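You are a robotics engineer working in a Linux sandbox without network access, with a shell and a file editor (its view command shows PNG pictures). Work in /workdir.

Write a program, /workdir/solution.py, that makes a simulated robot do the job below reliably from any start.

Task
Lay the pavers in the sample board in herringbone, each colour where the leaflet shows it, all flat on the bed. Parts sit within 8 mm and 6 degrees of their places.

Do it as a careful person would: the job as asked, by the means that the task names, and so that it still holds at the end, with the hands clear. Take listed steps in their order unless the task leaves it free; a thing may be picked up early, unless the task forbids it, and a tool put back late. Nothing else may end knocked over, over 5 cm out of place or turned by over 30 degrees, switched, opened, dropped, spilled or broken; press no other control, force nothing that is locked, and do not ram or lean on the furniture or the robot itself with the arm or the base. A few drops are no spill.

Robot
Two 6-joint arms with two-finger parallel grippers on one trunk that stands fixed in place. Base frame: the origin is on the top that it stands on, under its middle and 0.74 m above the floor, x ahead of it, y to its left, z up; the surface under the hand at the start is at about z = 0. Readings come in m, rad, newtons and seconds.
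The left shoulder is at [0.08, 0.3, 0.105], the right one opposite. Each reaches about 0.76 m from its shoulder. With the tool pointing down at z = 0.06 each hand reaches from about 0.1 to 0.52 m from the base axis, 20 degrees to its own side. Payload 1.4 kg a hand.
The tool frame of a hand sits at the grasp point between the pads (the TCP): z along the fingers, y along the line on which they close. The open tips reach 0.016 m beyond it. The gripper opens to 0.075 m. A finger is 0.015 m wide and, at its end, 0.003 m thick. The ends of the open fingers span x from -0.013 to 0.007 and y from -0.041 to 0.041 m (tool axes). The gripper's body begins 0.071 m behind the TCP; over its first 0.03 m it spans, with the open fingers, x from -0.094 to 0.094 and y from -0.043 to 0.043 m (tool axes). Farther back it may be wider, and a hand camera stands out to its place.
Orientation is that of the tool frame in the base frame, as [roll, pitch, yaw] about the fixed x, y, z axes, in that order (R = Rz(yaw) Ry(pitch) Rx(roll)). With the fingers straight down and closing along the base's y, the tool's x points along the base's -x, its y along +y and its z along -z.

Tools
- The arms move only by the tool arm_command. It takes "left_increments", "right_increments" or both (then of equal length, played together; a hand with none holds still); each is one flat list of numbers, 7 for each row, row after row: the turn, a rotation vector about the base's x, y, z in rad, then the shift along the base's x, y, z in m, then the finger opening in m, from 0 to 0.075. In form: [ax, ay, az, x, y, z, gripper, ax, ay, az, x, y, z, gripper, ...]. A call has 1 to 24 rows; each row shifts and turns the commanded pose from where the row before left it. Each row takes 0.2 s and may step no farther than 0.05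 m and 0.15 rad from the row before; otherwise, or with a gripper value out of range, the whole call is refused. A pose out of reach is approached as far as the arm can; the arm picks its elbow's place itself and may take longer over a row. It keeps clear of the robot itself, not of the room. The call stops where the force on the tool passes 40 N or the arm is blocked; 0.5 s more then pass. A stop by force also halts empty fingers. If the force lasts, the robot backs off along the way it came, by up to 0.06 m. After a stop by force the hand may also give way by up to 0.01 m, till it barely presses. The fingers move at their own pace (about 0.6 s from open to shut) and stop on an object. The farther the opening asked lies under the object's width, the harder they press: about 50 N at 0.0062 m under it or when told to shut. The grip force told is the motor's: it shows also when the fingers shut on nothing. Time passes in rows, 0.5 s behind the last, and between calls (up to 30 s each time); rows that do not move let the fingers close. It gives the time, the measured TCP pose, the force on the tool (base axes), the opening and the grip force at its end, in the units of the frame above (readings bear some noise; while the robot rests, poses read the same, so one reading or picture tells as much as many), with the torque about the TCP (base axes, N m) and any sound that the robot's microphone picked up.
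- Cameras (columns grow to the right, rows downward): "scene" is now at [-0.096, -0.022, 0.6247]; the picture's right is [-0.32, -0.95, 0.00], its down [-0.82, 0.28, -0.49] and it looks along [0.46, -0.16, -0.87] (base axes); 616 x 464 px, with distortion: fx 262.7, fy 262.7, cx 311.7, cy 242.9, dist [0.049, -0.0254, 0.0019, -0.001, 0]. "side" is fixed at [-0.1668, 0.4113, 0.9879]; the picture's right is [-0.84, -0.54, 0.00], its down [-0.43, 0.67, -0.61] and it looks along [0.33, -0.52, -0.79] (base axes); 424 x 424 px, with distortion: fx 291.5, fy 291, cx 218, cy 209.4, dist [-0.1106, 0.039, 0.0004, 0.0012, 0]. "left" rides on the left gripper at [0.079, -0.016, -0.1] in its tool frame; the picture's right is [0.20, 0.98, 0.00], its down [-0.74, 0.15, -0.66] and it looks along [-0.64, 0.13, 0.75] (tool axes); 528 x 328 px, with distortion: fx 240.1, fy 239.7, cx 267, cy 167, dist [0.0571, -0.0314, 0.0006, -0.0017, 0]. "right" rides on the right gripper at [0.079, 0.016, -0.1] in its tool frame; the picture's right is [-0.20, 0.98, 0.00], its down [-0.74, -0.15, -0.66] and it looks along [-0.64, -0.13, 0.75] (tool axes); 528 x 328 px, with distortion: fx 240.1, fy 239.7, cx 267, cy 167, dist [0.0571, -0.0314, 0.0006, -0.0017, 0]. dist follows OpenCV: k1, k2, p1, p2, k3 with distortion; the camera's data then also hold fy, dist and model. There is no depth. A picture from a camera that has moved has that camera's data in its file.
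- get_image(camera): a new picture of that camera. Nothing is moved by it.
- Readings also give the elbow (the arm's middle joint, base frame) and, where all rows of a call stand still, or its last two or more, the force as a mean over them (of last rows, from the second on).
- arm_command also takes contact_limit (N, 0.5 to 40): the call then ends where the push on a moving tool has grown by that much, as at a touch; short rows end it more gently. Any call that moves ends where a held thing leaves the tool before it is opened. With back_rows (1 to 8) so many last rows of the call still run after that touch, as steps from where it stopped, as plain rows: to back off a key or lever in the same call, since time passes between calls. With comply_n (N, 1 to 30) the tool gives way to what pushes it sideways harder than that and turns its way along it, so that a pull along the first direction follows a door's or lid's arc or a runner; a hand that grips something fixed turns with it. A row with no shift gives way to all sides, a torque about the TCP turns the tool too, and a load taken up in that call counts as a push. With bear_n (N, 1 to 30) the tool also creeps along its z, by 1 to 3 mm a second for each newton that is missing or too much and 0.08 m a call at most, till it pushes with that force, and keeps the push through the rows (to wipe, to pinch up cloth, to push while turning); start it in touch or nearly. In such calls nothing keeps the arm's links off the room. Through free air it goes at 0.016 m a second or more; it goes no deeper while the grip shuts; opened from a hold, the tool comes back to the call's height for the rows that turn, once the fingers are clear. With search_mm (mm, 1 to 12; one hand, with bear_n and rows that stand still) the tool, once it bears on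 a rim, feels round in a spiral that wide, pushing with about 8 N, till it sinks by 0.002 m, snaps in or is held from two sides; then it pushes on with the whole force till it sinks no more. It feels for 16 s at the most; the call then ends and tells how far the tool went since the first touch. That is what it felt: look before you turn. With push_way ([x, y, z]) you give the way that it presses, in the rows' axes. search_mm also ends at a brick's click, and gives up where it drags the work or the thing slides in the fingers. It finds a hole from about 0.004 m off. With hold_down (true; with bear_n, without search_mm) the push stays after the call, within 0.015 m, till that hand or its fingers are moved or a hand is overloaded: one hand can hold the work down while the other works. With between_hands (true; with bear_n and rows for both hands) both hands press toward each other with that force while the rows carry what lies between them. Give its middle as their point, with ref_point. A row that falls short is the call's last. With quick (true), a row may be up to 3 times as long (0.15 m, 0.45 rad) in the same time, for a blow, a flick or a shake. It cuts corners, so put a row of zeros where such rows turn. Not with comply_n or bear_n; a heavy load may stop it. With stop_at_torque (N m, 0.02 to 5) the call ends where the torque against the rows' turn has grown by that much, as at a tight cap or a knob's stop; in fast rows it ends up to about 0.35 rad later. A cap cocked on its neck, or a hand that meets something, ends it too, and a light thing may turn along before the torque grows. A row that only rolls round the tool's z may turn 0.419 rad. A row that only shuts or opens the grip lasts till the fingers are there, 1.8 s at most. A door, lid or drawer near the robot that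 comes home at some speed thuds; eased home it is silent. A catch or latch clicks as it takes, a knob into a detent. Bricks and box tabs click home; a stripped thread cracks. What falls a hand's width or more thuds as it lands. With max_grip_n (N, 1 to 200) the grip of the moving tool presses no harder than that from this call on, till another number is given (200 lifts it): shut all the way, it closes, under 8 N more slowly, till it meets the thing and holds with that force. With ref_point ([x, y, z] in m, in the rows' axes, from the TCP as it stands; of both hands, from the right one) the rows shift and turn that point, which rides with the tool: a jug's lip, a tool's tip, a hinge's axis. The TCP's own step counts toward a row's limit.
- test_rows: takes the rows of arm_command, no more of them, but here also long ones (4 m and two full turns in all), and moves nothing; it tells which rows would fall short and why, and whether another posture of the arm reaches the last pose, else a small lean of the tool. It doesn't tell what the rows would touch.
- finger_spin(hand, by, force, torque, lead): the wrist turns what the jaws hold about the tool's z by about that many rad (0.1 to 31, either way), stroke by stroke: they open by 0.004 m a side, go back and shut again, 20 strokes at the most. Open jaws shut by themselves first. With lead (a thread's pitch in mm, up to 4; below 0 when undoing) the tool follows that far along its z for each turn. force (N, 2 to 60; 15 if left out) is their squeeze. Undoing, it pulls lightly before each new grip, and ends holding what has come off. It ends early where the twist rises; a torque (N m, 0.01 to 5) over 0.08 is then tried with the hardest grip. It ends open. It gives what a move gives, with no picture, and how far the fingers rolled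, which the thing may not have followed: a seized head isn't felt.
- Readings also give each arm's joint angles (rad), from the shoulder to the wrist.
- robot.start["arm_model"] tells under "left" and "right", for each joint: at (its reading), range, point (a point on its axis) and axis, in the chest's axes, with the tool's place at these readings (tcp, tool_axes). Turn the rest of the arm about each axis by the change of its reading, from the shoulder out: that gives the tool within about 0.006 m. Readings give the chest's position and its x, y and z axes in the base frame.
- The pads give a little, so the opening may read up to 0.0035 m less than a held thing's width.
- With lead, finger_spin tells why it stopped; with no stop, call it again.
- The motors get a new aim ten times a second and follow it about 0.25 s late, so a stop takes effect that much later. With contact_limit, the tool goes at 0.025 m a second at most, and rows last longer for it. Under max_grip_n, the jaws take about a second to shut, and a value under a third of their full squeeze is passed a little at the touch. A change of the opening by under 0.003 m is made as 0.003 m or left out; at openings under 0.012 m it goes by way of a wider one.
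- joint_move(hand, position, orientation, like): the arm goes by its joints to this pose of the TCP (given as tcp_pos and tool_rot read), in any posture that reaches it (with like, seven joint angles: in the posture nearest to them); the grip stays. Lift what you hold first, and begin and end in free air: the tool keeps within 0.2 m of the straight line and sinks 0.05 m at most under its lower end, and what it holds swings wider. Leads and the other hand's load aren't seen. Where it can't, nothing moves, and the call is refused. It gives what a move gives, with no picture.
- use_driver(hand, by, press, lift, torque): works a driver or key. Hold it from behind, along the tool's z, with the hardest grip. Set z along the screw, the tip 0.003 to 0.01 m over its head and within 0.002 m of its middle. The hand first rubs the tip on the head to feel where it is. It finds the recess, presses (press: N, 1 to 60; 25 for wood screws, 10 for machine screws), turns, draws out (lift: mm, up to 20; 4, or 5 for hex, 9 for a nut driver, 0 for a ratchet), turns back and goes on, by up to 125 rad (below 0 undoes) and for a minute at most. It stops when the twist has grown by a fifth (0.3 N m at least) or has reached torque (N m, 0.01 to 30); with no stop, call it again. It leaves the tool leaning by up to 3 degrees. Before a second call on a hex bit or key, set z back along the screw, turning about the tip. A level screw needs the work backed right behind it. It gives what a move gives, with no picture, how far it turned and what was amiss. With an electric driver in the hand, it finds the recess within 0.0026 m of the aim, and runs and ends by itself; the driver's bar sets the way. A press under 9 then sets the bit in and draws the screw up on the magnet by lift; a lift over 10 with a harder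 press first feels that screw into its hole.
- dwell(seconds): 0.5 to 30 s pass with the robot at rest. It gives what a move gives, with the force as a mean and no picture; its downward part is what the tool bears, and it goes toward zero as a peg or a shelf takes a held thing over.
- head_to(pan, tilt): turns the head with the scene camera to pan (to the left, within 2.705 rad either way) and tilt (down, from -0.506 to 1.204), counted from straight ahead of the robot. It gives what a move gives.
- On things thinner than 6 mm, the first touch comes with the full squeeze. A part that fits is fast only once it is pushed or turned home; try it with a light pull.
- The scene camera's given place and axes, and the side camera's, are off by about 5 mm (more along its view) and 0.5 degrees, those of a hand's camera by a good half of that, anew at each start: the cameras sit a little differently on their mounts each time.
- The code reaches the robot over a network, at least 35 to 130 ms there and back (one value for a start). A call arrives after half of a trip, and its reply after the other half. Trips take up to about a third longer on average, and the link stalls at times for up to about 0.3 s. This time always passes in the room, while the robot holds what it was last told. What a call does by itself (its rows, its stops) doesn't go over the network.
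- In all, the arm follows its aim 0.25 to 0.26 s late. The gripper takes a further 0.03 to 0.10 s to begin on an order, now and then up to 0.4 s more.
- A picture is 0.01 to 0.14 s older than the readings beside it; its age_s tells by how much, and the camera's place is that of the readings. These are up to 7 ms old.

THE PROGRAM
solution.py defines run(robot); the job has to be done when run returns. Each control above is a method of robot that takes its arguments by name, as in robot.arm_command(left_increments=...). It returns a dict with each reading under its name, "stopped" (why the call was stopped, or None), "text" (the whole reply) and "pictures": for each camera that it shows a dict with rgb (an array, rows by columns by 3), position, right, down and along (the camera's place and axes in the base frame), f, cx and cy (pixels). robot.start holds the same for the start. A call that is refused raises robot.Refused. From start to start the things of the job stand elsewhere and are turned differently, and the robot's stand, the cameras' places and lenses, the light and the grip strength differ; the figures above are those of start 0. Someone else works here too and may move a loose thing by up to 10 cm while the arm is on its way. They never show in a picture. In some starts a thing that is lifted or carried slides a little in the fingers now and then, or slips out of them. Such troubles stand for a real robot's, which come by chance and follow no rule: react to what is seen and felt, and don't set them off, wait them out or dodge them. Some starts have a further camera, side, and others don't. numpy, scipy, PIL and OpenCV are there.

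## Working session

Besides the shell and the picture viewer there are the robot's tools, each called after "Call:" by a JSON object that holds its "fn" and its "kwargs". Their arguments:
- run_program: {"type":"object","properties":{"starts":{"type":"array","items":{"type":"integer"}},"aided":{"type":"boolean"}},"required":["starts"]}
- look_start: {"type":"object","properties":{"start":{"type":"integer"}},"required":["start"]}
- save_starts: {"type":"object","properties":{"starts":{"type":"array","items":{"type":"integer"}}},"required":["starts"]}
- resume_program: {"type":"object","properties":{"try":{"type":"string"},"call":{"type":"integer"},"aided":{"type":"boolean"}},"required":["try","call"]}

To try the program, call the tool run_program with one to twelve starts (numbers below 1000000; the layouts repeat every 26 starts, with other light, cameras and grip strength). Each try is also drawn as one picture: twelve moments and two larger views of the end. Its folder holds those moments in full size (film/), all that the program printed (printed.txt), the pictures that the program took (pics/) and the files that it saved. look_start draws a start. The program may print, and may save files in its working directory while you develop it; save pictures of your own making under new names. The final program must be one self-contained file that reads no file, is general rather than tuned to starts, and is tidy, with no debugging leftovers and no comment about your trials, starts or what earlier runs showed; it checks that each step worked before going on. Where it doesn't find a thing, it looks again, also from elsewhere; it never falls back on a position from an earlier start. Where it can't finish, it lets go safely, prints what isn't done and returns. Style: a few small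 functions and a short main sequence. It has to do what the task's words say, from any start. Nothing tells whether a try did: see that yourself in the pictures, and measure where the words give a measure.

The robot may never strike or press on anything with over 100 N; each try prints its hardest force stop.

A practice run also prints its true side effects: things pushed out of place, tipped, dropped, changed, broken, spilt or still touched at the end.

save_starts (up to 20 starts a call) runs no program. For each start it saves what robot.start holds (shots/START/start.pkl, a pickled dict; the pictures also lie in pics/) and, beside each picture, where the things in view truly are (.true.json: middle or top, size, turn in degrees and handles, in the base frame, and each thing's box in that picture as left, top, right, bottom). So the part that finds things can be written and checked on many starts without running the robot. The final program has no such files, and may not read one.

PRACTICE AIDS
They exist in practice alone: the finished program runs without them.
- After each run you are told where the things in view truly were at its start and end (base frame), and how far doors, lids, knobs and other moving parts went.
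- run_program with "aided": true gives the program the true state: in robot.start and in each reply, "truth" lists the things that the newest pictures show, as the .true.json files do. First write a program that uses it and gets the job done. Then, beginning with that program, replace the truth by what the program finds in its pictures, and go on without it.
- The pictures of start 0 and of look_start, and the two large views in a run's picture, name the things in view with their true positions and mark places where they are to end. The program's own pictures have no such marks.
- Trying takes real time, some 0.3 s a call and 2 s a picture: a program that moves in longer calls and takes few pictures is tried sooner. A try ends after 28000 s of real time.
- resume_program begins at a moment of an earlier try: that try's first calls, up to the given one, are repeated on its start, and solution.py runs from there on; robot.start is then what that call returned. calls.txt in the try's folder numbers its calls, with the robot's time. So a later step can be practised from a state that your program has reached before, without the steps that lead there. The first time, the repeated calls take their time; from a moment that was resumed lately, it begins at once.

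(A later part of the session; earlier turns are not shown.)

```bash
cd /workdir; cat src/e_plan.py src/f_steps.py
```

```text
# ---------------------------------------------------------------- planning

GRIP_DEPTH = 0.012
LEANS = np.array([0, 0.15, 0.3, 0.45, 0.6, -0.15, -0.3])  # of the fingers, toward the hand camera
GRASPS = np.array([pose(z=THICK / 2 - GRIP_DEPTH - apply(tool, TIP_CORNERS)[:, 2].min()) @ tool
                   for tool in [DOWN @ pose(pitch=lean) @ pose(*-TIP) for lean in LEANS]])
HAND = np.array([(x, y, -0.085) for x in (-0.095, -0.045, 0.03, 0.1) for y in (-0.045, 0.045)])
# The room that the robot keeps around itself. Balls in the tool frame: middle and radius; rods in
# the base frame (the neck, its foot and the arms' feet): both ends and radius.
HAND_BALLS = np.array([(x, side * y, z, radius) for side in (-1, 1) for x, y, z, radius in [
    (0, 39, 4, 5), (-81, 53, -65, 12), (-16, 32, -54, 30), (-45, 0, -92, 48), (84, 0, -116, 12), (-41, 0, -164, 33)]]) * 1e-3
BODY_RODS = np.array([(40, 0, 0, -156, 0, 500, 27), (0, 0, 0, 0, 0, 28, 58),
                      (60, 228, 32, 60, 372, 32, 49), (60, -228, 32, 60, -372, 32, 49)]) * 1e-3
WRIST_RADIUS, UPPER_ARM_RADIUS = 0.062, 0.055
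HARD_GRASP = 2.0  # above this cost, a paver is first slid elsewhere
HOOK_TILTS, STROKES = (-0.3, 0, 0.2, 0.35, 0.5, 0.6, 0.7, 0.8, 0.9), (0.03, 0.05, 0.07, 0.09, 0.11, 0.14)
HOOK_ROOM = np.array([(x, y, 0.015) for x in (-0.01, 0.008) for y in (-0.008, 0.008)])
FINGER_ROOM = np.array([(x, y, THICK / 2 - GRIP_DEPTH) for x in (-0.015, 0.01) for y in (-0.042, -0.03, 0.03, 0.042)])


def turns(kind, place):
    """The poses in which a paver of this kind fills the same place."""
    return np.array([place @ pose(yaw=yaw) for yaw in np.arange(0, 6, np.pi / 2 if kind == "buff" else np.pi)])


def carried(places, points):
    """Points that ride with each of these poses."""
    return points @ np.swapaxes(places[..., :3, :3], -1, -2) + places[..., None, :3, 3]


def rod_distance(points, a, b):
    along = np.clip(((points - a) * (b - a)).sum(-1) / ((b - a) ** 2).sum(-1), 0, 1)
    return norm(points - a - along[..., None] * (b - a), axis=-1)


def body_room(arm, tools, joints):
    """The room between the hand and the rest of the robot."""
    shoulder, elbow, wrist = np.split(apply(arm.foot, arm_points(joints)), 3, -2)
    balls, radii = np.concatenate([carried(tools, HAND_BALLS[:, :3]), wrist], -2), [*HAND_BALLS[:, 3], WRIST_RADIUS]
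    rods = [(shoulder, elbow, UPPER_ARM_RADIUS), *((rod[:3], rod[3:6], rod[6]) for rod in BODY_RODS)]
    return np.min([(rod_distance(balls, a, b) - radius - radii).min(-1) for a, b, radius in rods], 0)


def strain(world, arm, tools):
    """A cost for tool poses, near joint limits, the robot, tall things and setbacks; infinite out of reach."""
    both = np.array([tools, pose(z=HOVER) @ tools])
    joints, hand = arm.joints_for(both), carried(tools, HAND)
    margin, room = np.minimum(joints - LOWEST, HIGHEST - joints).min((0, -1)), body_room(arm, both, joints).min(0)
    cost = (3 * np.maximum(0.25 - margin, 0) + 25 * np.maximum(0.9 - joints[..., 2].min(0), 0) ** 2
            + 15 * blocked_depth(world, hand).max(-1) + 1500 * np.maximum(0.04 - room, 0) ** 2)
    for setback in world.setbacks:
        cost += 2 * np.maximum(1 - norm(hand - apply(setback, HAND), axis=-1).max(-1) / 0.04, 0)
    return np.where((margin > 0.08) & (room > -0.005) & (hand[..., 2].min(-1) > 0.033), cost, np.inf)


def grasp_costs(world, kind, place, others=None):
    """For each arm, lean and turn: the cost of holding a paver at this place among others."""
    places = turns(kind, place)
    costs = np.array([strain(world, arm, places @ GRASPS[:, None]) for arm in world.arms]) + abs(LEANS)[:, None] / 2
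    if others:
        costs += [300 * max(0.004 - gap(others, apply(turn, FINGER_ROOM), 3).min(), 0) for turn in places]
    return costs


def best_carry(source, target):
    """From the grasp costs at two places: cost, arm, lean, turn at the source, turn at the target."""
    total = source.min(2) + target.min(2)
    arm, lean = np.unravel_index(total.argmin(), total.shape)
    return total[arm, lean], arm, lean, source[arm, lean].argmin(), target[arm, lean].argmin()


def free_spots(world, paver, others):
    """Places on the table with room for this paver and the fingers."""
    room = np.array([(x, y, 0) for x in np.linspace(-1, 1, 7) for y in np.linspace(-1, 1, 5)]) * [
        paver.half[0] + 0.015, 0.055, 0]
    spots = np.array([pose(x, y, THICK / 2, yaw=yaw) for x in np.arange(0.1, 0.56, 0.03)
                      for y in np.arange(-0.6, 0.61, 0.03) for yaw in np.arange(0, 3, np.pi / 4)])
    points = carried(spots, room)
    return spots[(gap(others, points).min(1) > 0.005) & (blocked_depth(world, points).max(1) < 0.005)]


def plan_carry(world, kind, slot):
    """The cheapest way to bring a paver of this kind to the slot, or else to where the other hand takes it.
    Gives the arm, the paver, the grasp and the goal; or None if no paver is easy to grip."""
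    at_slot = grasp_costs(world, kind, slot)
    sources = {paver: grasp_costs(world, kind, paver.place, world.others(paver)) for paver in world.of_kind(kind)}
    easiest = min(sources, key=lambda paver: sources[paver].min())
    options = [(*best_carry(at_source, at_slot), paver, slot) for paver, at_source in sources.items()]
    if sources[easiest].min() > HARD_GRASP:
        return None
    if min(option[0] for option in options) > at_slot.min() + 1:
        for spot in free_spots(world, easiest, world.others(easiest)):
            at_spot = grasp_costs(world, kind, spot)
            cost, *first = best_carry(sources[easiest], at_spot)
            options.append((cost + best_carry(at_spot, at_slot)[0] + 0.8, *first, easiest, spot))
    cost, arm, lean, turn, goal_turn, paver, goal = min(options, key=lambda option: option[0])
    if cost == np.inf:
        raise GiveUp(f"no hand can bring a {kind} paver to its place")
    paver.place = turns(kind, paver.place)[turn]
    return world.arms[arm], paver, GRASPS[lean], turns(kind, goal)[goal_turn]


def hooks(paver, face):
    """Tool poses, with their openings and costs, behind the paver's rear face, in that face's frame."""
    rear = abs(face[:3, 0]) @ paver.half
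    for tilt, skew, roll in product(HOOK_TILTS, (-0.6, -0.3, 0, 0.3, 0.6), np.arange(4) * np.pi / 2):
        tips = pose(-rear - 0.01 - 0.01 * np.tan(max(tilt, 0)), 0, 0.008 - THICK / 2, pitch=tilt, yaw=skew)
        yield tips @ DOWN @ pose(yaw=roll + skew) @ pose(*-TIP), 0.03 * round(np.cos(roll) ** 2), tilt ** 2 + abs(skew)


def push_cost(world, paver, face, length):
    """The cost of what is in the paver's way, and of gripping it where it ends."""
    way = np.array([paver.place @ face @ pose(x=x) @ inv(face) for x in np.arange(length, 0, -0.01)])
    swept, others = carried(way, CORNERS[::2] * paver.half), world.others(paver)
    if gap([world.board], swept).min() < 0.005:
        return np.inf
    distance = min(norm(way[0, :2, 3] - arm.foot[:2, 3]) for arm in world.arms)
    at_end = min(grasp_costs(world, paver.kind, way[0], others).min(), 20 * max(distance - 0.3, 0.2))
    return at_end + 4 * length + 40 * blocked_depth(world, swept).max() + 4 * (gap(others, swept).min() < 0)


def plan_push(world, kind):
    """The cheapest way to slide a paver of this kind to where it is easier to grip.
    Gives the arm, the paver, the hook and the stroke in the paver's frame, and the opening."""
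    options = []
    for paver, yaw in product(world.of_kind(kind), np.arange(4) * np.pi / 2):
        face = pose(yaw=yaw)
        tools, openings, slants = zip(*hooks(paver, face))
        for length in STROKES:
            cost = push_cost(world, paver, face, length)
            way = np.array([paver.place @ face @ pose(x=x) @ tools for x in np.linspace(0, length + 0.015, 5)])
            room = np.minimum(gap(world.others(paver), carried(way[0], HOOK_ROOM)).min(1),
                              gap(world.others(paver), carried(way, HAND), 3).min((0, 2)) - 0.012)
            for arm in world.arms:
                costs = cost + 300 * np.maximum(0.004 - room, 0) + strain(world, arm, way[::4]).sum(0) + slants
                best = costs.argmin()
                options.append((costs[best], arm, paver, face @ tools[best],
                                face[:3, 0] * (length + 0.015), openings[best]))
    cost, *plan = min(options, key=lambda option: option[0])
    if cost == np.inf:
        raise GiveUp(f"no {kind} paver is within reach")
    return plan


def slot_of(step):
    """A step's place in the board's frame."""
    kind, column, row, right, up = step
    return pose((column - 2.5) * PITCH + right / 1000, (1.5 - row) * PITCH + up / 1000, BED + THICK / 2,
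                yaw=np.pi / 2 * (kind == "dark"))


def within(world, paver, slot, walls, joint):
    """The slot shifted to keep a joint from these walls, or midway where there is no room for it."""
    middle, half = slot[:2, 3], abs(slot[:2, :3]) @ paver.half
    low, high = np.full(2, -np.inf), np.full(2, np.inf)
    for wall in walls:
        corners = apply(inv(world.board.place), wall)[:, :2]
        before, after = middle - half - corners.max(0), corners.min(0) - middle - half
        apart = np.maximum(before, after)
        axis = apart.argmax()
        if before[axis] > after[axis]:
            low[axis] = max(low[axis], -before[axis])
        else:
            high[axis] = min(high[axis], after[axis])
    joint = np.minimum(joint, (high - low) / 2)
    return pose(*np.clip(0, low + joint, high - joint)) @ slot


def way_in(world, paver, slot):
    """Where the paver passes the tops of the laid ones, where it passes the rim, and where it is let go."""
    pavers = [laid.corners() for laid in world.laid]
    rim = [apply(world.board.place, middle + CORNERS * size) for middle, size, _, _ in world.board.boxes[:4]]
    aims = [slot]
    for walls, joint in ((pavers + rim, 0.0008), (rim, 0.0008), (rim, 0.003), (pavers + rim, 0.0002),
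                         (rim, 0.0012), (pavers, 0.003)):
        aims.append(within(world, paver, aims[-1], walls, joint))
    return [world.board.place @ aims[k] for k in (6, 5, 2)]


# ---------------------------------------------------------------- picking and laying

GOOD_FIT = 0.55
HOLD_DOUBT = np.diag([0.003, 0.0003, 0.003, 0.005, 0.05, 0.003])  # it can only slide along the pads


def find_hold(world, arm, view):
    """The held paver stays where it was in the hand unless the picture clearly shows that it slid."""
    paver, scene = arm.held, world.scene() + [arm.held]
    paver.place = view.place @ arm.hold
    still = align(view, scene, {paver: planar(0, 0)}, (4,))[paver]
    if align(view, scene, {paver: HOLD_DOUBT}, (20, 4, 4))[paver] > still + 0.15:
        arm.hold = inv(view.place) @ paver.place
    view.paint(view.usable, apply(view.place @ arm.hold, CORNERS * paver.half), 0)


def look(world, arm, doubt):
    """Steer by a picture: find the held paver in the hand, and the hand among the things in doubt."""
    view, before = arm.picture(), {thing: thing.place for thing in doubt}
    if arm.held:
        find_hold(world, arm, view)
    doubt = {view: arm.doubt()[0], **doubt}
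    fits = align(view, world.scene(), doubt, (48, 12, 4, 4) if abs(doubt[view]).max() > 0.01 else (12, 4, 4))
    found = max(fits.values()) > GOOD_FIT
    if found:
        arm.learn(view.place, doubt[view])
    for thing, place in before.items():
        thing.place, thing.doubt = (thing.place, doubt[thing]) if found else (place, thing.doubt)
    if arm.held:
        arm.held.place = arm.place() @ arm.hold
    return fits if found else None


def look_at_board(world, arm):
    """Steer by the board and the laid pavers; those near the fingers may have been nudged."""
    doubt = {world.board: planar(0, 0)}
    for paver in world.laid:
        nudge = 0.0006 if gap([paver], arm.place()[:3, 3]) < 0.065 else 0.0002
        doubt[paver] = np.linalg.qr(np.hstack([paver.doubt, planar(nudge, 10 * nudge)]).T, mode="r").T
    return look(world, arm, doubt)


def look_for(world, arm, paver, lowest=0):
    """Search for a paver near where it was, from above and then from farther back. False if it is not seen."""
    last = paver.place
    arm.lift()
    arm.set_grip(OPEN)
    for least in (lowest, lowest, 0):
        look_at_board(world, arm)
        if find_fallen(arm.picture(), world.scene(), paver, least) > GOOD_FIT:
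            return True
        paver.place = last
        arm.go(pose(*0.035 * arm.place()[:2, 0], 0.01) @ arm.place())
    return False


def clear_way(world, arm, tools):
    """Move the other arm aside, and check that this one can take these poses."""
    arm.partner.park(PARKED)
    refused = [tool for tool in tools if not arm.can_reach(tool)]
    world.setbacks += refused
    return not refused


def reach_down(world, arm, paver, grasp, stages):
    """Bring the tool to a pose in the paver's frame, steering by the paver. False if that fails."""
    going = arm.travel(paver.place @ grasp) and look(world, arm, {paver: planar(0.01, 0.06)})
    for rise, near in stages:
        for _ in range(4):
            going = (going and arm.go(pose(z=rise) @ paver.place @ grasp, 0.008)
                     and look(world, arm, {paver: planar(0.001, 0.02)}))
            error = untwist(inv(paver.place) @ pose(z=-rise) @ arm.place() @ pose(*TIP) @ inv(grasp @ pose(*TIP)))
            off = (abs(error) / [0.003, 0.004, near, 0.04, 0.04, 0.06]).max()
            if off < 1:
                break
        going = going and off < 2.5
    if not going:
        world.setbacks.append(paver.place @ grasp)
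    return bool(going)


def push(world, arm, paver, hook, stroke, opening):
    """Set the fingertips down behind the paver and slide it along the table."""
    arm.picture()
    arm.grip = opening
    if reach_down(world, arm, paver, hook, [(0.025, 0.004)]):
        first = paver.place
        for share in [0, *np.linspace(0, 1, int(norm(stroke) / 0.025) + 2)]:
            if not arm.go(first @ pose(*share * stroke) @ hook, 0.007):
                break
            paver.place = first @ pose(*stroke * max(share - 0.015 / norm(stroke), 0))
        world.setbacks.append(first @ hook)


def pick(world, arm, paver, grasp):
    """Grip the paver by its top edge and lift it. False if it is not there."""
    arm.grip = OPEN
    if not reach_down(world, arm, paver, grasp, [(0.02, 0.005), (0, 0.0015)]):
        return False
    arm.set_grip(0)
    if not arm.holding():
        world.setbacks.append(paver.place @ grasp)
        arm.set_grip(OPEN)
        return False
    along, _, depth, _, pitch, _ = untwist(inv(grasp) @ inv(paver.place) @ arm.place())
    arm.held, arm.hold = paver, inv(grasp @ pose(along, 0, depth, pitch=pitch))
    world.loose.remove(paver)
    arm.lift()
    view = arm.picture()
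    paver.place = view.place @ arm.hold
    align(view, world.scene() + [paver], {paver: HOLD_DOUBT + spatial(0.001, 0.01)}, (20, 4, 4))
    arm.hold = inv(view.place) @ paver.place
    return True


def release(arm):
    """Let go of the paver and lift the hand clear."""
    arm.held = None
    arm.set_grip(WIDTH + 0.007)
    arm.lift()
    arm.set_grip(OPEN)


def set_down(world, arm, spot):
    """Put the held paver on the table. False if it is not seen to lie there."""
    paver, tool = arm.held, spot @ inv(arm.hold)
    arm.travel(tool)
    find_hold(world, arm, arm.picture())
    for rise in (0.02, 0.005):
        arm.go(pose(z=rise) @ spot @ inv(arm.hold), 0.006)
    paver.place = flat(arm.place() @ arm.hold, 0)
    world.loose.append(paver)
    release(arm)
    return bool(look(world, arm, {paver: planar(0.003, 0.04)}))


def put_aside(world, arm):
    """Put the held paver on the free spot that is easiest to reach."""
    arm.lift()
    spots = free_spots(world, arm.held, world.scene())
    spots = np.vstack([spots, spots @ pose(yaw=np.pi)])
    return set_down(world, arm, spots[strain(world, arm, spots @ inv(arm.hold)).argmin()])


def bottom(paver):
    return paver.corners()[:, 2].min()


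def miss(paver, goal):
    """How far the paver's lower corners are from those of the goal, seen from above."""
    corners = CORNERS[::2] * paver.half
    return min(abs(apply(paver.place, corners) - apply(turn, corners))[:, :2].max()
               for turn in turns(paver.kind, goal))


def lower_to(world, arm, aim, height):
    """Move the held paver over the aim, with its bottom at this height, and look where it got to."""
    return arm.go(flat(aim, height) @ inv(arm.hold), 0.002) and look_at_board(world, arm)


def insert(world, arm, slot):
    """One try at lowering the held paver into its slot. True once it is in.
    It is steered to its aim just above the laid pavers, above the rim, and as deep as the fingers allow."""
    paver = arm.held
    for stage, (gate, patience) in enumerate(((LAID_TOP + 0.004, 4), (RIM_TOP + 0.003, 3), (BED + 0.002, 2))):
        while patience:
            tips = apply(inv(arm.hold), both_fingers(TIP_CORNERS, WIDTH))[..., 2].min() + THICK / 2
            aim, was = way_in(world, paver, slot)[stage], bottom(paver)
            floor = max(gate, LAID_TOP - tips) if stage else gate
            if was < floor + 0.002 and miss(paver, aim) < 0.0012:
                break
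            height = max(floor, was - 0.006) if stage else max(floor, (was + floor) / 2 - 0.003)
            if not lower_to(world, arm, aim, min(height, was + 0.003 * (stage == 0))):
                return False
            patience -= bottom(paver) > was - 0.001
        if bottom(paver) > floor + 0.003:
            return False
    return True


def lay(world, arm, slot):
    """Lower the held paver into the slot, given in the board's frame, and let go. False if it is still held."""
    tool = world.board.place @ slot @ inv(arm.hold)
    if arm.travel(tool):
        for _ in range(3):
            if look_at_board(world, arm) and insert(world, arm, slot):
                release(arm)
                return True
            arm.lift()
    world.setbacks.append(tool)
    return False


def feel_to(world, arm, point):
    """Shift the fingertips to a point over the board, and look where they got to."""
    arm.go(pose(*point - arm.tip()) @ arm.place(), 0.004)
    look_at_board(world, arm)


def tamp(world, arm, paver):
    """Press on the paver's top. True if the fingertips get as low as on a paver that lies on the bed."""
    arm.set_grip(0.03)
    feel_to(world, arm, [*paver.place[:2, 3], LAID_TOP - 0.004])
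    felt = arm.tip()[2]
    arm.lift()
    return felt < LAID_TOP + 0.0045


def seated(world, arm, paver, slot):
    """Look at the paver and press on it; if it lies in the slot and on the bed, it counts as laid."""
    paver.place, paver.doubt = flat(paver.place, BED), planar(0.0015, 0.02)
    world.laid.append(paver)
    fits = look_at_board(world, arm)
    if fits and fits[paver] > 0.4 and miss(paver, world.board.place @ slot) < 0.007 and tamp(world, arm, paver):
        return True
    world.laid.remove(paver)
    return False


def nudge(world, arm, paver, goal):
    """With the fingers shut, push the paver toward the goal at the side that stands out or up the most."""
    corners, sides = paver.corners()[::2], []
    for axis, sign in product((0, 1), (-1, 1)):
        way = sign * goal[:3, axis]
        out = (corners - goal[:3, 3]) @ way - paver.half[axis]
        ends = np.argsort(out)[2:]
        sides.append((out.max() + corners[ends, 2].mean(), way, corners[ends], out[ends]))
    _, way, edge, out = max(sides, key=lambda side: side[0])
    share = min(0.5 + (out[1] - out[0]) / 0.016, 0.85)
    reach = -(np.vstack(both_fingers(TIP_OUTLINE[1:4], 0)) - TIP) @ arm.place()[:3, :3].T @ way
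    first = np.average(edge, 0, [1 - share, share]) + way * (reach.max() + 0.006)
    last = first - way * (0.006 + np.average(out, 0, [1 - share, share]) + 0.007 * (edge[:, 2].mean() > BED + 0.004))
    trail = np.linspace(first, last, 4)[:, None] + 0.008 * CORNERS[::2]
    first[2] = last[2] = max(ground(world.scene(), trail.reshape(-1, 3)).max(), RIM_TOP) + 0.004
    arm.set_grip(0)
    for point in ([*first[:2], max(paver.corners()[:, 2]) + 0.008], first, first, last, last):
        feel_to(world, arm, point)
    paver.place = pose(*-way * max(out.mean(), 0)) @ paver.place


def recover(world, arm, paver, slot):
    """Find a paver that was pushed, fell or did not sink in. Near its slot it is worked in,
    elsewhere it is left to be picked. False if it is not seen."""
    goal, lowest = world.board.place @ slot, 0
    world.loose = [other for other in world.loose if other is not paver]
    for _ in range(10):
        if not look_for(world, arm, paver, lowest):
            return False
        if not lowest and miss(paver, goal) < 0.012:
            if seated(world, arm, paver, slot):
                return True
            lowest = BED + THICK / 2 + 0.003
        elif miss(paver, goal) > 0.04 or grasp_costs(world, paver.kind, paver.place, world.scene()).min() < 1:
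            world.loose.append(paver)
            return True
        else:
            nudge(world, arm, paver, goal)
            lowest = 0
    raise GiveUp(f"a {paver.kind} paver does not sink into its place")


def carry(world, arm, paver, grasp, goal, slot):
    """Bring the paver to the goal, which is the slot or on the table. False if it has to be looked for."""
    try:
        if not pick(world, arm, paver, grasp):
            return False
        if goal[2, 3] < BED + THICK / 4:
            return set_down(world, arm, goal)
        if lay(world, arm, inv(world.board.place) @ goal):
            return seated(world, arm, paver, slot)
        put_aside(world, arm)
        survey(world)
        return True
    except Slipped:
        arm.held, paver.place = None, arm.place() @ arm.hold
        return False


def advance(world, kind, slot):
    """One action toward filling the slot: a carry, or a push that makes one possible."""
    plan = plan_carry(world, kind, world.board.place @ slot)
    if plan:
        arm, paver, grasp, goal = plan
        if not clear_way(world, arm, [paver.place @ grasp, goal @ grasp]) or carry(world, *plan, slot):
            return
    else:
        arm, paver, hook, stroke, opening = plan_push(world, kind)
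        if not clear_way(world, arm, [paver.place @ hook, paver.place @ pose(*stroke) @ hook]):
            return
        push(world, arm, paver, hook, stroke, opening)
    if not recover(world, arm, paver, slot):
        survey(world)


def find(world, kind):
    """If no loose paver of this kind is known, look again: from the head, then from the hands."""
    for _ in range(2):
        if not world.of_kind(kind):
            survey(world)
        if not world.of_kind(kind):
            search(world, kind)
    if not world.of_kind(kind):
        raise GiveUp(f"no {kind} paver is to be seen")


def fill(world, step):
    """Bring a paver of the step's colour into the step's slot."""
    kind, count = step[0], len(world.laid)
    for _ in range(25):
        find(world, kind)
        advance(world, kind, slot_of(step))
        if len(world.laid) > count:
            return
    raise GiveUp(f"no {kind} paver could be brought to its place")


def run(robot):
    world = World(robot)
    try:
        survey(world)
        for step in PATTERN:
            fill(world, step)
    except (GiveUp, robot.Refused) as reason:
        print(f"Not done: {reason}; {len(world.laid)} of {len(PATTERN)} pavers are laid.")
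    for arm in world.arms:
        with suppress(Slipped):
            if arm.held:
                put_aside(world, arm)
        arm.held = None
        arm.park(PARKED)
```

```bash
cd /workdir; cat src/z_debug.py; cat dev/mk.sh dev/ed.py dev/lib.py dev/w4.py dev/w7.py dev/exp8.py; ls runs; ls runs/018_start5 | head -20
```

```text
# ================= development harness (not part of the final program)
import pickle,time,os,sys,traceback
np.set_printoptions(precision=1,suppress=True,linewidth=200,formatter={'float':lambda v:'%5.1f'%v})
_L=[];_O=[];_S={'n':0,'clock':0,'truth':[],'pic':0};_ev=[]
def _log(*a):
    _O.append('%4d %6.1f '%(_S['n'],_S['clock'])+' '.join(str(x) for x in a))
def _say(*a): _log('!!',*a);_ev.append('%d:'%_S['n']+' '.join(str(x) for x in a))
class _R:
    def __init__(s,r): s.r=r;s.start=r.start;s.Refused=r.Refused;_L.append(('start',{},r.start))
    def __getattr__(s,n):
        def f(**k):
            o=getattr(s.r,n)(**k);_S['n']+=1;_S['clock']=o.get('clock',_S['clock'])
            if o.get('truth'): _S['truth']=o['truth']
            if n=='test_rows': _log('  test',[str(v)[:100] for a,v in o.items() if 'short' in a])
            _L.append((n,k,{a:b for a,b in o.items() if a!='text'}))
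            if o.get('stopped'): _say('STOP',o['stopped'].split(':',1)[-1][:60])
            for a in o:
                if n!='test_rows' and ('reach' in a or 'short' in a) or 'sound' in a or 'heard' in a: _say(a[:10],str(o[a])[:120])
            return o
        return f
def _ov(view,scene,things):
    im=view.rgb.astype(np.uint8)[...,::-1].copy();im[view.usable==0]=im[view.usable==0]//4*3+np.uint8([30,0,0])
    im=cv2.resize(im,None,fx=2,fy=2,interpolation=cv2.INTER_CUBIC)
    try:
        for p in visible_edges(view,scene,things)[2]: cv2.circle(im,tuple(np.round(((p+.5)*2-.5)*4).astype(int)),4,(0,255,0),-1,cv2.LINE_AA,2)
    except Exception: pass
    return im
def _u(T): e=untwist(T);return np.r_[e[:3]*1e3,np.degrees(e[3:])]
_align=align
def align(view,scene,doubt,*a,**k):
    import copy
    p0={m:m.place for m in doubt};d0=dict(doubt);idx={id(t):i for i,t in enumerate(scene)}
    r=_align(view,scene,doubt,*a,**k)
    if not np.allclose(view.mount,np.eye(4)):
        th=list(r);_log('  align','cam' if view in doubt else 'held',_u(inv(p0[view if view in doubt else th[0]])@(view if view in doubt else th[0]).place),' '.join('%.2f'%x for x in r.values()),'sd',norm(doubt[view if view in doubt else th[0]],axis=1)*[1e3,1e3,1e3,57,57,57])
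        if a!=((4,),): cv2.imwrite('ov%04d%s.jpg'%(_S['n'],'c' if view in doubt else 'h'),_ov(view,scene,th),[1,80])
        _A.append(dict(n=_S['n'],mount=view.mount,place=p0.get(view,view.place),after=view.place,usable=np.packbits(view.usable),scene=[(t.kind,p0.get(t,t.place),d0.get(t),t.place) for t in scene],cam=d0.get(view),args=a))
    return r
_A=[]
def _wrap(name,pre=None,post=None,owner=None):
    g=globals();f=getattr(owner,name,None) if owner else g.get(name)
    if f is None: return
    def w(*a,**k):
        if pre: pre(*a,**k)
        r=f(*a,**k)
        if post: post(r,*a,**k)
        return r
    setattr(owner,name,w) if owner else g.__setitem__(name,w)
def _desc(t): return '%s(%.3f,%.3f,%.3f,%.0f)'%(t.kind,*t.place[:3,3],np.degrees(np.arctan2(t.place[1,0],t.place[0,0])))
def _post_survey(r,w,*a,**k):
    _say('survey',len(w.loose),'+',len(w.laid));_log(*[_desc(t) for t in w.scene() if t not in w.laid]);cv2.imwrite('clear%04d.png'%_S['n'],np.uint8(w.clear*255)[::-1,::-1])
_wrap('survey',post=_post_survey)
_wrap('fill',pre=lambda w,s:_log('==== FILL',len(w.laid)+1,s))
def _pre_pick(w,arm,p,g,*a): _log('pick',arm.side,_desc(p),'lean %.2f'%np.arcsin(g[0,2]*-1),'q',np.degrees(arm.joints_for(p.place@g)))
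_wrap('pick',pre=_pre_pick,post=lambda r,w,arm,*a:_log('picked hold',_u(inv(arm.hold)@pose(*TIP)@inv(DOWN)),'tips',np.median(arm.tip_shifts,0)*1e3 if arm.tip_shifts else None,'bias',np.degrees(arm.bias[:6]),arm.bias[6:9]*1e3) if r else _say('pick failed'))
_wrap('set_down',post=lambda r,*a:_log('relay') if r else _say('relay',r))
_wrap('push',pre=lambda w,arm,p,h,st,op:(_say('push'),_log('push',arm.side,_desc(p),'to',(p.place@pose(*st))[:2,3]*1e3,'tilt %.0f'%np.degrees(np.arccos(-h[2,2])),op,'q',np.degrees(arm.joints_for(p.place@h)))))
_wrap('clear_way',post=lambda r,*a:None if r else _log('refused'))
def _true(p):
    try:
        T=_S['truth'];t=min([t for t in T if 'paver' in t['name']],key=lambda t:norm(np.subtract(t['centre'],p.place[:3,3])));return 'true(%.3f,%.3f,%.3f,%.0f,tilt %d)'%(*t['centre'],t['yaw'],t['tilt'])
    except Exception: return ''
_wrap('feel_to',post=lambda r,w,arm,pt:(_h.update(felt=arm.tip()[2],F=_L[-2][2].get(arm.side+'_contact_force')),_log('  feel',np.array(pt)*1e3,'at',arm.tip()*1e3,_h['F'])))
_wrap('tamp',post=lambda r,w,arm,p:(_log('tamp',r,'%.1f'%((_h['felt']-LAID_TOP)*1e3),_h['F'],_true(p)),None if r else _say('HIGH %.1f'%((_h['felt']-LAID_TOP)*1e3))))
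_wrap('seated',post=lambda r,w,arm,p,s:(_log('laid',r,_laid(w),'miss %.1f'%(miss(p,w.board.place@s)*1e3)),None if r else _say('not seated')))
_wrap('find_fallen',post=lambda r,v,sc,p,lo:_log('fallen %.2f'%r,_desc(p),'tilt %.0f'%np.degrees(np.arccos(min(p.place[2,2],1))),_true(p),lo))
_wrap('recover',post=lambda r,*a:_say('recover',r))
_wrap('nudge',pre=lambda *a:_say('nudge'))
_wrap('search',post=lambda r,w,k:_say('search',len(w.loose)))
_wrap('go',owner=Arm,post=lambda r,arm,pl,*a:_log('  go',r,'tip',apply(arm.place(),TIP)*1e3,'err',(apply(arm.place(),TIP)-apply(pl,TIP))*1e3,'F',_L[-1][2].get(arm.side+'_contact_force')))
def _post_lower(r,w,arm,aim,bottom,*a,**k):
    if not r: return _say('lower: lost',arm.opening)
    B=w.board.place;M=inv(B)@arm.held.place;A=inv(B)@aim;e=_u(M@inv(A));e[:2]=(M-A)[:2,3]*1e3;e[2]=(M[2,3]-THICK/2)*1e3
    _log('lower %.0f'%(bottom*1e3),'err',e,'miss %.1f'%(miss(arm.held,aim)*1e3),'aim',A[:2,3]*1e3,'lag',np.round((arm.command-arm.joints)*1e3).astype(int).tolist())
_h={}
_wrap('find_hold',pre=lambda w,arm,v:_h.update(h=arm.hold),post=lambda r,w,arm,v:None if arm.hold is _h['h'] else (_say if norm((inv(_h['h'])@arm.hold)[2,3])>.003 else _log)('slid',_u(inv(_h['h'])@arm.hold)[[2,4]]))
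_wrap('lower_to',post=_post_lower)
_wrap('insert',post=lambda r,*a:None if r else _say('insert',r))
def _nom(i): k,c,r=PATTERN[i][:3];return slot_of((k,c,r,0,0))
def _laid(w):
    out=[]
    for i,p in enumerate(w.laid):
        M=inv(w.board.place)@p.place;d=(M[:2,3]-_nom(i)[:2,3])*1e3;y=(np.degrees(np.arctan2(M[1,0],M[0,0]))+45)%90-45;out.append('%.1f,%.1f,%.1f'%(*d,y))
    return ' | '.join(out)
_wrap('lay',post=lambda r,w,*a:None if r else _say('lay failed'))
_run=run
def run(robot):
    t0=time.process_time()
    try: _run(_R(robot))
    except Exception: _say('CRASH',traceback.format_exc()[-900:])
    finally:
        open('trace.txt','w').write('\n'.join(_O)+'\n')
        for n,k,o in _L[1:]:
            if 'pictures' in o: o['pictures']={c:dict(p) for c,p in o['pictures'].items()}
        pickle.dump(_L,open('log.pkl','wb'));pickle.dump(_A,open('align.pkl','wb'))
        print('cpu %.0f;'%(time.process_time()-t0),'; '.join(e[:70] for e in _ev)[:900])
#!/bin/bash
cd /workdir; cat src/[a-y]_*.py > solution.py; [ "$1" = clean ] || cat src/z_debug.py >> solution.py; python -m py_compile solution.py && wc -l solution.py
def sub(f,a,b):
    f='/workdir/src/'+f.split('/')[-1];s=open(f).read();assert s.count(a)>=1,(f,a);open(f,'w').write(s.replace(a,b,1))
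def cut(f,a,b,new):
    """replace from a up to (not incl.) b; b=None: to the end"""
    f='/workdir/src/'+f.split('/')[-1];s=open(f).read();i=s.index(a);j=s.index(b,i+1) if b else len(s);open(f,'w').write(s[:i]+new+s[j:])
import sys,pickle,glob,time;sys.path.insert(0,'/workdir/dev')
for _f in sorted(glob.glob('/workdir/src/[a-y]_*.py')): exec(compile(open(_f).read(),_f,'exec'))
from mont import mont
from truth import truth,start
np.set_printoptions(precision=1,suppress=True,linewidth=200,formatter={'float':lambda v:'%5.1f'%v})
def overlay(view,scene,things=None,scale=2,mask=False):
    im=view.rgb.astype(np.uint8)[...,::-1].copy()
    if mask: im[view.usable==0]=im[view.usable==0]//2+np.uint8([60,0,0])
    im=cv2.resize(im,None,fx=scale,fy=scale,interpolation=cv2.INTER_CUBIC)
    if scene:
      for p in visible_edges(view,scene,things or scene)[2]: cv2.circle(im,tuple(np.round(((p+.5)*scale-.5)*4).astype(int)),4,(0,255,0),-1,cv2.LINE_AA,2)
    return im
def true_board(T):
    t=[t for t in T if t['name']=='sample board'][0];return pose(*t['centre'][:2],yaw=np.radians(t['yaw']))@pose(y=-.0165)
exec(open('dev/lib.py').read())
class R: pass
def fake(s):
    r=R();r.start=start(s);w=World(r);T=truth(s);w.board=new_board(true_board(T))
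    w.loose=[new_paver('buff' if 'half' in t['name'] else 'red',pose(*t['centre'][:2],THICK/2,yaw=np.radians(t['yaw']))) for t in T if 'paver' in t['name']]
    w.blocked=np.zeros(GRID.shape[:2],np.float32);w.tall=[t for t in T if 'paver' not in t['name'] and 'board' not in t['name']]
    return w
if __name__=='__main__':
  for s in range(26):
    w=fake(s)
    for p in w.loose:
        c=grasp_costs(w,p.kind,p.place,[t for t in w.scene() if t is not p])
        if c.min()>1:
            d=min((p.place[:2,3]-a.foot[:2,3] for a in w.arms),key=norm);rel=(np.degrees(np.arctan2(p.place[1,0],p.place[0,0])-np.arctan2(d[1],d[0]))+90)%180-90
            c0=grasp_costs(w,p.kind,p.place).min()
            print(s,p.kind,'%.3f %.3f'%tuple(p.place[:2,3]),'r %.3f rel %3.0f cost %.1f %.1f'%(norm(d),rel,c.min(),c0),'pole %.3f'%norm(p.place[:2,3]),'gap %.3f'%gap([t for t in w.scene() if t is not p],p.corners()).min())
  print([(t['name'],t['centre'],t['size'],t['yaw']) for t in w.tall])
__name__='x'
exec(open('dev/w4.py').read())
def tall(w):
    m=np.zeros(GRID.shape[:2],bool)
    for t in w.tall:
        P=pose(*t['centre'][:2],yaw=np.radians(t['yaw']));m|=(abs(apply(inv(P),GRID))[...,:2]<np.array(t['size'][:2])/2).all(-1)
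    w.blocked=np.float32(ndimage.distance_transform_edt(m)*CELL);return m
ims=[];HG=float(sys.argv[1])
for s in range(26):
    w=fake(s);m=tall(w);im=np.full((330,620,3),255,np.uint8);px=lambda p:np.int32(np.c_[310-p[:,1]*330,290-p[:,0]*330])
    im[tuple(px(GRID[m]).T[::-1].clip(0,[[329],[619]]))]=0
    def draw(t,c):
        for mid,size,_,_ in t.boxes[:1] if t.kind!='board' else t.boxes: cv2.polylines(im,[cv2.convexHull(px(apply(t.place,mid+CORNERS*size)))],True,c)
    for t in w.scene(): draw(t,(0,0,0))
    allp=list(w.loose);dist=lambda p:min(norm(p.place[:2,3]-a.foot[:2,3]) for a in w.arms)
    for p in sorted(allp,key=dist):
        out=[];k=p.kind;real=w.others
        for it in range(4):
            c=grasp_costs(w,p.kind,p.place,w.others(p)).min()
            if c<=HG: break
            full=w.loose;w.others=lambda q:[w.board]+[t for t in full if t is not q];w.loose=[p]
            if it==0 and len(sys.argv)>2 and dist(p)>.35: w.loose=full;del w.others;break
            try: arm,_,hook,stroke,op=plan_push(w,k)
            except GiveUp: out.append('FAIL');draw(p,(0,0,255));break
            finally: w.loose=full;del w.others
            T=p.place@hook;out.append('(%.3f %.3f) %.1f strain %.1f %.1f %s tilt %.0f op %.0f len %.0f'%(*p.place[:2,3],c,strain(w,arm,T),strain(w,arm,p.place@pose(*stroke)@hook),arm.side,np.degrees(np.arccos(-T[2,2])),op*1e3,norm(stroke)*1e3-15))
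            a=p.place[:3,3].copy();p.place=p.place@pose(*stroke*(1-.015/norm(stroke)));draw(p,(0,160,0));cv2.line(im,*map(tuple,px(np.array([a,p.place[:3,3]])).tolist()),(255,0,0))
        if out: print(s,k,out,'%.1f'%c)
        if out: w.loose.remove(p)
    ims.append(im)
mont(ims[:15],'/tmp/a.png',3,1);mont(ims[15:],'/tmp/b.png',3,1)

def _run(robot):
    w=World(robot);w.blocked=np.zeros(GRID.shape[:2],np.float32)
    for a in w.arms: a.park(PARKED)
    rnd=np.random.default_rng(0);out=[]
    for arm in w.arms:
        s=arm.outward;arm.move(DRAWN_IN);n=0
        while n<150:
            if n%2: a,r=rnd.uniform(0,1.9),rnd.uniform(.095,.16);x,y=r*np.cos(a),s*r*np.sin(a)
            else: a,r=rnd.uniform(-1.6,1.0),rnd.uniform(.105,.17);x,y=.06+r*np.cos(a),s*(.3+r*np.sin(a))
            P=pose(x,y,THICK/2,yaw=rnd.uniform(0,7));c=grasp_costs(w,'red',P)[w.arms.index(arm)]
            l,t=np.unravel_index(c.argmin(),c.shape);n+=1
            if c.min()==np.inf: out.append((n%2,x,y,np.inf,0,0,0));continue
            T=turns('red',P)[t]@GRASPS[l];both=np.array([T,pose(z=HOVER)@T])
            out.append((n%2,x,y,c.min(),body_room(arm,both,arm.joints_for(both)).min(),arm.can_reach(T),LEANS[l]))
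            if not out[-1][5]: _log(np.array(out[-1][1:5])*1e3,np.degrees(arm.joints_for(T)))
        arm.park(PARKED)
    o=np.array(out,float)
    for k in (0,1):
        for lo,hi in((0,.5),(.5,1),(1,1.5),(1.5,2),(2,3),(3,9),(9,np.inf)):
            m=(o[:,0]==k)&(o[:,3]>lo)&(o[:,3]<=hi);print('pole' if k==0 else 'foot',lo,hi,m.sum(),int(o[m,5].sum()))
003_start19
004_start19
005_start19
006_start11
006_start23
006_start9
007_start19
008_start19
009_start19
010_start19
011_start19
012_start19
013_start0
013_start13
013_start19
013_start24
013_start5
013_start7
014_start0
014_start13
014_start5
015_start0
015_start13
015_start19
015_start24
015_start5
015_start7
016_start15
016_start19
016_start3
017_start3
018_start0
018_start10
018_start13
018_start19
018_start23
018_start24
018_start5
018_start7
align.pkl
calls.txt
clear0024.png
film
film.png
log.pkl
ov0031c.jpg
ov0034c.jpg
ov0036c.jpg
ov0040h.jpg
ov0046c.jpg
ov0046h.jpg
ov0048c.jpg
ov0048h.jpg
ov0050c.jpg
ov0050h.jpg
ov0052c.jpg
ov0052h.jpg
ov0054c.jpg
ov0054h.jpg
```

```bash
cd /workdir; cat dev/truth.py; python dev/w4.py; tail -5 runs/018_start5/trace.txt | cut -c1-900; tail -5 runs/018_start0/trace.txt | cut -c1-900
```

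```text
import json,glob,numpy as np,pickle
def truth(s):
    out=[]
    for f in sorted(glob.glob(f'/workdir/shots/{s}/pics/*.true.json')):
        for t in json.load(open(f))['things']:
            if not any(t['name']==o['name'] and np.allclose(t['centre'],o['centre'],atol=2e-3) for o in out): out.append(t)
    return out
def start(s): return pickle.load(open(f'/workdir/shots/{s}/start.pkl','rb'))
if __name__=='__main__':
  for s in range(40):
    T=truth(s); d=start(s)
    from collections import Counter
    b=[t for t in T if t['name']=='sample board'][0]
    x=[t for t in T if t['name'].startswith('box')]
    p=d['pictures']['scene']
    print(s,dict(Counter(t['name'][:4] for t in T)),b['centre'],b['size'],b['yaw'],[ (t['centre'][:2]) for t in x],{tuple(t['size']) for t in T if 'paver' in t['name']},list(d['pictures'])[3:],p['position'],p['f'],p['rgb'].shape[:2],d['pictures']['left']['f'],d['pictures']['left']['rgb'].shape[:2])
def true_bodies(s):
    import vis
    T=truth(s);out=[];k=0
    for t in T:
        if t['name']=='sample board': out.append(vis.Body(vis.flat(*t['centre'][:2],0,np.radians(t['yaw']))@vis.flat(0,-.0165,0),vis.board_parts()))
    d=start(s)
    for t in T:
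        if 'paver' in t['name']:
            col='buff'
            if 'clay' in t['name']:
                col='dark'
                for ss in (s%26,s%26+26):
                  if ss<40:
                    for p in start(ss)['pictures'].values():
                        v=vis.View(p);M=vis.flat(*t['centre'],np.radians(t['yaw']))
                        uv=v.project(vis.apply(M,[[a,0,.01] for a in(-.03,0,.03)]))
                        if p['rgb'].shape[0]>400 and (vis.feat(vis.sample(v.rgb,uv[None])[0])[:,1]>.6).any(): col='red'
            out.append(vis.Body(vis.flat(*t['centre'][:2],.0125,np.radians(t['yaw'])),[(np.zeros(3),np.array(t['size'])/2,col)]))
    return out
0 red 0.561 0.102 r 0.539 rel -47 cost inf inf pole 0.570 gap 0.025
0 red 0.533 -0.602 r 0.561 rel  30 cost inf inf pole 0.804 gap 0.045
0 buff 0.141 -0.199 r 0.130 rel  11 cost 1.6 1.6 pole 0.244 gap 0.022
0 buff 0.400 -0.772 r 0.582 rel -21 cost inf inf pole 0.869 gap 0.062
0 buff 0.504 -0.691 r 0.591 rel  55 cost inf inf pole 0.855 gap 0.034
1 red 0.114 -0.010 r 0.295 rel  -3 cost 1.2 1.2 pole 0.114 gap 0.082
1 red 0.577 -0.532 r 0.567 rel  -2 cost inf inf pole 0.785 gap 0.037
1 buff 0.510 -0.707 r 0.607 rel  53 cost inf inf pole 0.872 gap 0.127
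2 red 0.327 -0.779 r 0.548 rel -49 cost inf inf pole 0.845 gap 0.053
2 red 0.529 -0.542 r 0.528 rel  44 cost inf inf pole 0.757 gap 0.046
2 red 0.518 0.039 r 0.527 rel   1 cost inf inf pole 0.519 gap 0.039
2 red 0.566 -0.689 r 0.638 rel  87 cost inf inf pole 0.892 gap 0.078
3 red 0.596 0.304 r 0.536 rel  29 cost inf inf pole 0.669 gap 0.034
3 red 0.589 -0.341 r 0.530 rel   5 cost inf inf pole 0.681 gap 0.037
4 red 0.572 -0.277 r 0.513 rel  -4 cost 2.1 2.1 pole 0.636 gap 0.045
4 red 0.549 -0.166 r 0.507 rel -27 cost 1.9 1.9 pole 0.574 gap 0.051
4 buff 0.552 0.513 r 0.536 rel -36 cost inf inf pole 0.754 gap 0.027
5 red 0.607 0.002 r 0.623 rel  68 cost inf inf pole 0.607 gap 0.042
5 buff 0.586 0.142 r 0.549 rel  69 cost inf inf pole 0.603 gap 0.067
5 buff 0.510 -0.732 r 0.624 rel  29 cost inf inf pole 0.892 gap 0.087
6 red 0.583 0.283 r 0.523 rel  -8 cost inf inf pole 0.648 gap 0.031
6 red 0.176 0.279 r 0.118 rel -52 cost 1.1 1.1 pole 0.330 gap 0.043
7 red 0.166 -0.333 r 0.111 rel -85 cost inf inf pole 0.372 gap 0.050
7 red 0.592 0.383 r 0.539 rel -48 cost inf inf pole 0.705 gap 0.038
8 red 0.604 0.133 r 0.569 rel -22 cost inf inf pole 0.618 gap 0.037
8 red 0.560 -0.558 r 0.563 rel  77 cost inf inf pole 0.791 gap 0.052
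9 red 0.591 0.096 r 0.569 rel -89 cost inf inf pole 0.599 gap 0.095
9 red 0.577 -0.570 r 0.583 rel -75 cost inf inf pole 0.811 gap 0.080
9 buff 0.068 -0.155 r 0.145 rel  15 cost 1.0 1.0 pole 0.169 gap 0.066
10 red 0.366 0.720 r 0.520 rel  32 cost inf inf pole 0.808 gap 0.055
10 red 0.674 0.492 r 0.643 rel -64 cost inf inf pole 0.834 gap 0.053
10 red 0.120 0.166 r 0.147 rel -66 cost inf inf pole 0.205 gap 0.057
10 red 0.519 -0.094 r 0.503 rel -85 cost inf inf pole 0.527 gap 0.079
10 buff 0.467 0.625 r 0.521 rel  50 cost inf inf pole 0.780 gap 0.056
10 buff 0.598 -0.235 r 0.542 rel  12 cost inf inf pole 0.643 gap 0.082
11 red 0.570 -0.539 r 0.563 rel   7 cost inf inf pole 0.784 gap 0.045
11 red 0.111 0.005 r 0.299 rel   8 cost 1.3 1.3 pole 0.111 gap 0.095
11 red 0.469 0.010 r 0.501 rel  42 cost 2.0 2.0 pole 0.469 gap 0.028
11 red 0.419 -0.747 r 0.573 rel  46 cost inf inf pole 0.856 gap 0.036
11 buff 0.179 -0.343 r 0.127 rel  72 cost 1.2 1.2 pole 0.387 gap 0.042
12 red 0.542 0.694 r 0.623 rel  26 cost inf inf pole 0.881 gap 0.079
12 red 0.529 -0.102 r 0.509 rel  10 cost 1.4 1.4 pole 0.539 gap 0.033
13 red 0.305 0.793 r 0.551 rel -74 cost inf inf pole 0.850 gap 0.021
13 red 0.643 0.592 r 0.652 rel -84 cost inf inf pole 0.874 gap 0.072
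13 red 0.519 0.541 r 0.518 rel -43 cost inf inf pole 0.750 gap 0.054
14 red 0.570 -0.264 r 0.511 rel -54 cost inf inf pole 0.628 gap 0.049
14 buff 0.544 0.595 r 0.567 rel -79 cost inf inf pole 0.806 gap 0.041
15 red 0.172 -0.263 r 0.118 rel -61 cost 1.4 1.4 pole 0.314 gap 0.018
15 buff 0.570 -0.358 r 0.513 rel   1 cost 2.2 2.2 pole 0.673 gap 0.077
16 buff 0.484 0.658 r 0.555 rel  37 cost inf inf pole 0.817 gap 0.046
17 red 0.179 0.358 r 0.132 rel -12 cost 1.8 1.8 pole 0.400 gap 0.036
17 red 0.557 0.439 r 0.516 rel -87 cost inf inf pole 0.709 gap 0.028
18 red 0.520 0.521 r 0.511 rel   0 cost 1.6 1.6 pole 0.736 gap 0.036
18 buff 0.030 0.106 r 0.196 rel  55 cost 1.2 1.2 pole 0.110 gap 0.083
18 buff 0.608 -0.244 r 0.551 rel  -3 cost inf inf pole 0.655 gap 0.103
19 red 0.569 0.496 r 0.545 rel -36 cost inf inf pole 0.755 gap 0.147
19 red 0.594 0.277 r 0.534 rel  16 cost inf inf pole 0.655 gap 0.085
20 red 0.622 -0.048 r 0.616 rel  57 cost inf inf pole 0.624 gap 0.090
20 red 0.425 0.719 r 0.556 rel -53 cost inf inf pole 0.835 gap 0.040
20 red 0.555 0.673 r 0.620 rel  75 cost inf inf pole 0.872 gap 0.037
20 buff 0.148 0.212 r 0.124 rel  24 cost 1.9 1.9 pole 0.259 gap 0.047
21 buff 0.139 0.192 r 0.134 rel  77 cost 1.4 1.4 pole 0.237 gap 0.059
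21 buff 0.411 0.711 r 0.540 rel -71 cost inf inf pole 0.821 gap 0.080
22 red 0.599 -0.233 r 0.543 rel  46 cost inf inf pole 0.643 gap 0.050
22 red 0.573 0.444 r 0.533 rel   3 cost inf inf pole 0.725 gap 0.035
23 red 0.064 0.145 r 0.155 rel -65 cost 2.6 2.6 pole 0.158 gap 0.107
23 red 0.492 -0.730 r 0.609 rel -82 cost inf inf pole 0.880 gap 0.111
24 red -0.004 -0.104 r 0.206 rel  47 cost 1.9 1.9 pole 0.104 gap 0.075
24 buff 0.431 -0.792 r 0.616 rel  68 cost inf inf pole 0.902 gap 0.044
25 red 0.617 -0.607 r 0.636 rel -83 cost inf inf pole 0.866 gap 0.060
25 buff 0.573 0.129 r 0.541 rel  22 cost 1.9 1.9 pole 0.587 gap 0.125
25 buff 0.483 -0.647 r 0.547 rel  44 cost inf inf pole 0.807 gap 0.051
[('leaflet', [0.669, -0.149, 0.133], [0.42, 0.193, 0.265], -93.0)]
 728  962.1   align cam [  0.4  -1.0   0.1  -0.1  -0.1   0.2] 0.85 0.00 0.00 0.91 0.34 0.48 0.59 0.44 0.53 0.73 0.92 0.62 0.73 sd [  0.3   0.2   0.2   0.1   0.1   0.1]
 728  962.1   feel [299.0 -388.1  33.0] at [298.6 -388.2  37.2] [-0.1, -0.4, 6.8]
 730  965.5 tamp True 0.2 [-0.1, -0.4, 6.8] true(0.294,-0.389,0.025,-173,tilt 0)
 730  965.5 laid True 0.2,-0.6,-1.1 | -1.1,1.9,-0.3 | 1.9,-1.0,0.0 | 1.3,1.4,0.5 | 0.5,1.3,0.4 | 1.6,1.4,-0.1 | -2.0,-0.3,0.8 | -0.6,1.5,1.1 | 1.6,-0.2,0.2 | 0.2,1.4,0.4 | -1.4,-0.6,0.1 | -0.1,-0.4,0.6 miss 1.3
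 730  965.5 ==== FILL 13 ('buff', 5, 2, 0.3, 1.3)
 806 1027.9   align cam [  0.9  -0.0  -0.1   0.1   0.0  -0.0] 0.67 0.84 0.46 0.55 0.86 0.68 0.71 0.00 0.69 0.87 0.92 0.90 0.91 sd [  0.3   0.1   0.2   0.1   0.1   0.1]
 806 1027.9   feel [241.9 -249.8  33.0] at [241.3 -250.8  36.2] [0.1, -0.4, 4.4]
 808 1031.2 tamp True -0.8 [0.1, -0.4, 4.4] true(0.239,-0.241,0.025,1,tilt 0)
 808 1031.2 laid True 0.2,-0.7,0.7 | 0.1,-0.1,0.6 | 0.9,1.2,-0.2 | 2.4,-0.3,-0.2 | 0.3,1.5,-0.5 | -0.4,0.8,-0.6 | 0.8,-1.1,1.0 | -1.3,2.0,-1.5 | 3.0,-0.8,0.2 | 0.2,1.3,-0.0 | 0.4,0.5,0.2 | 2.4,0.5,0.4 miss 2.5
 808 1031.2 ==== FILL 13 ('buff', 5, 2, 0.3, 1.3)
```

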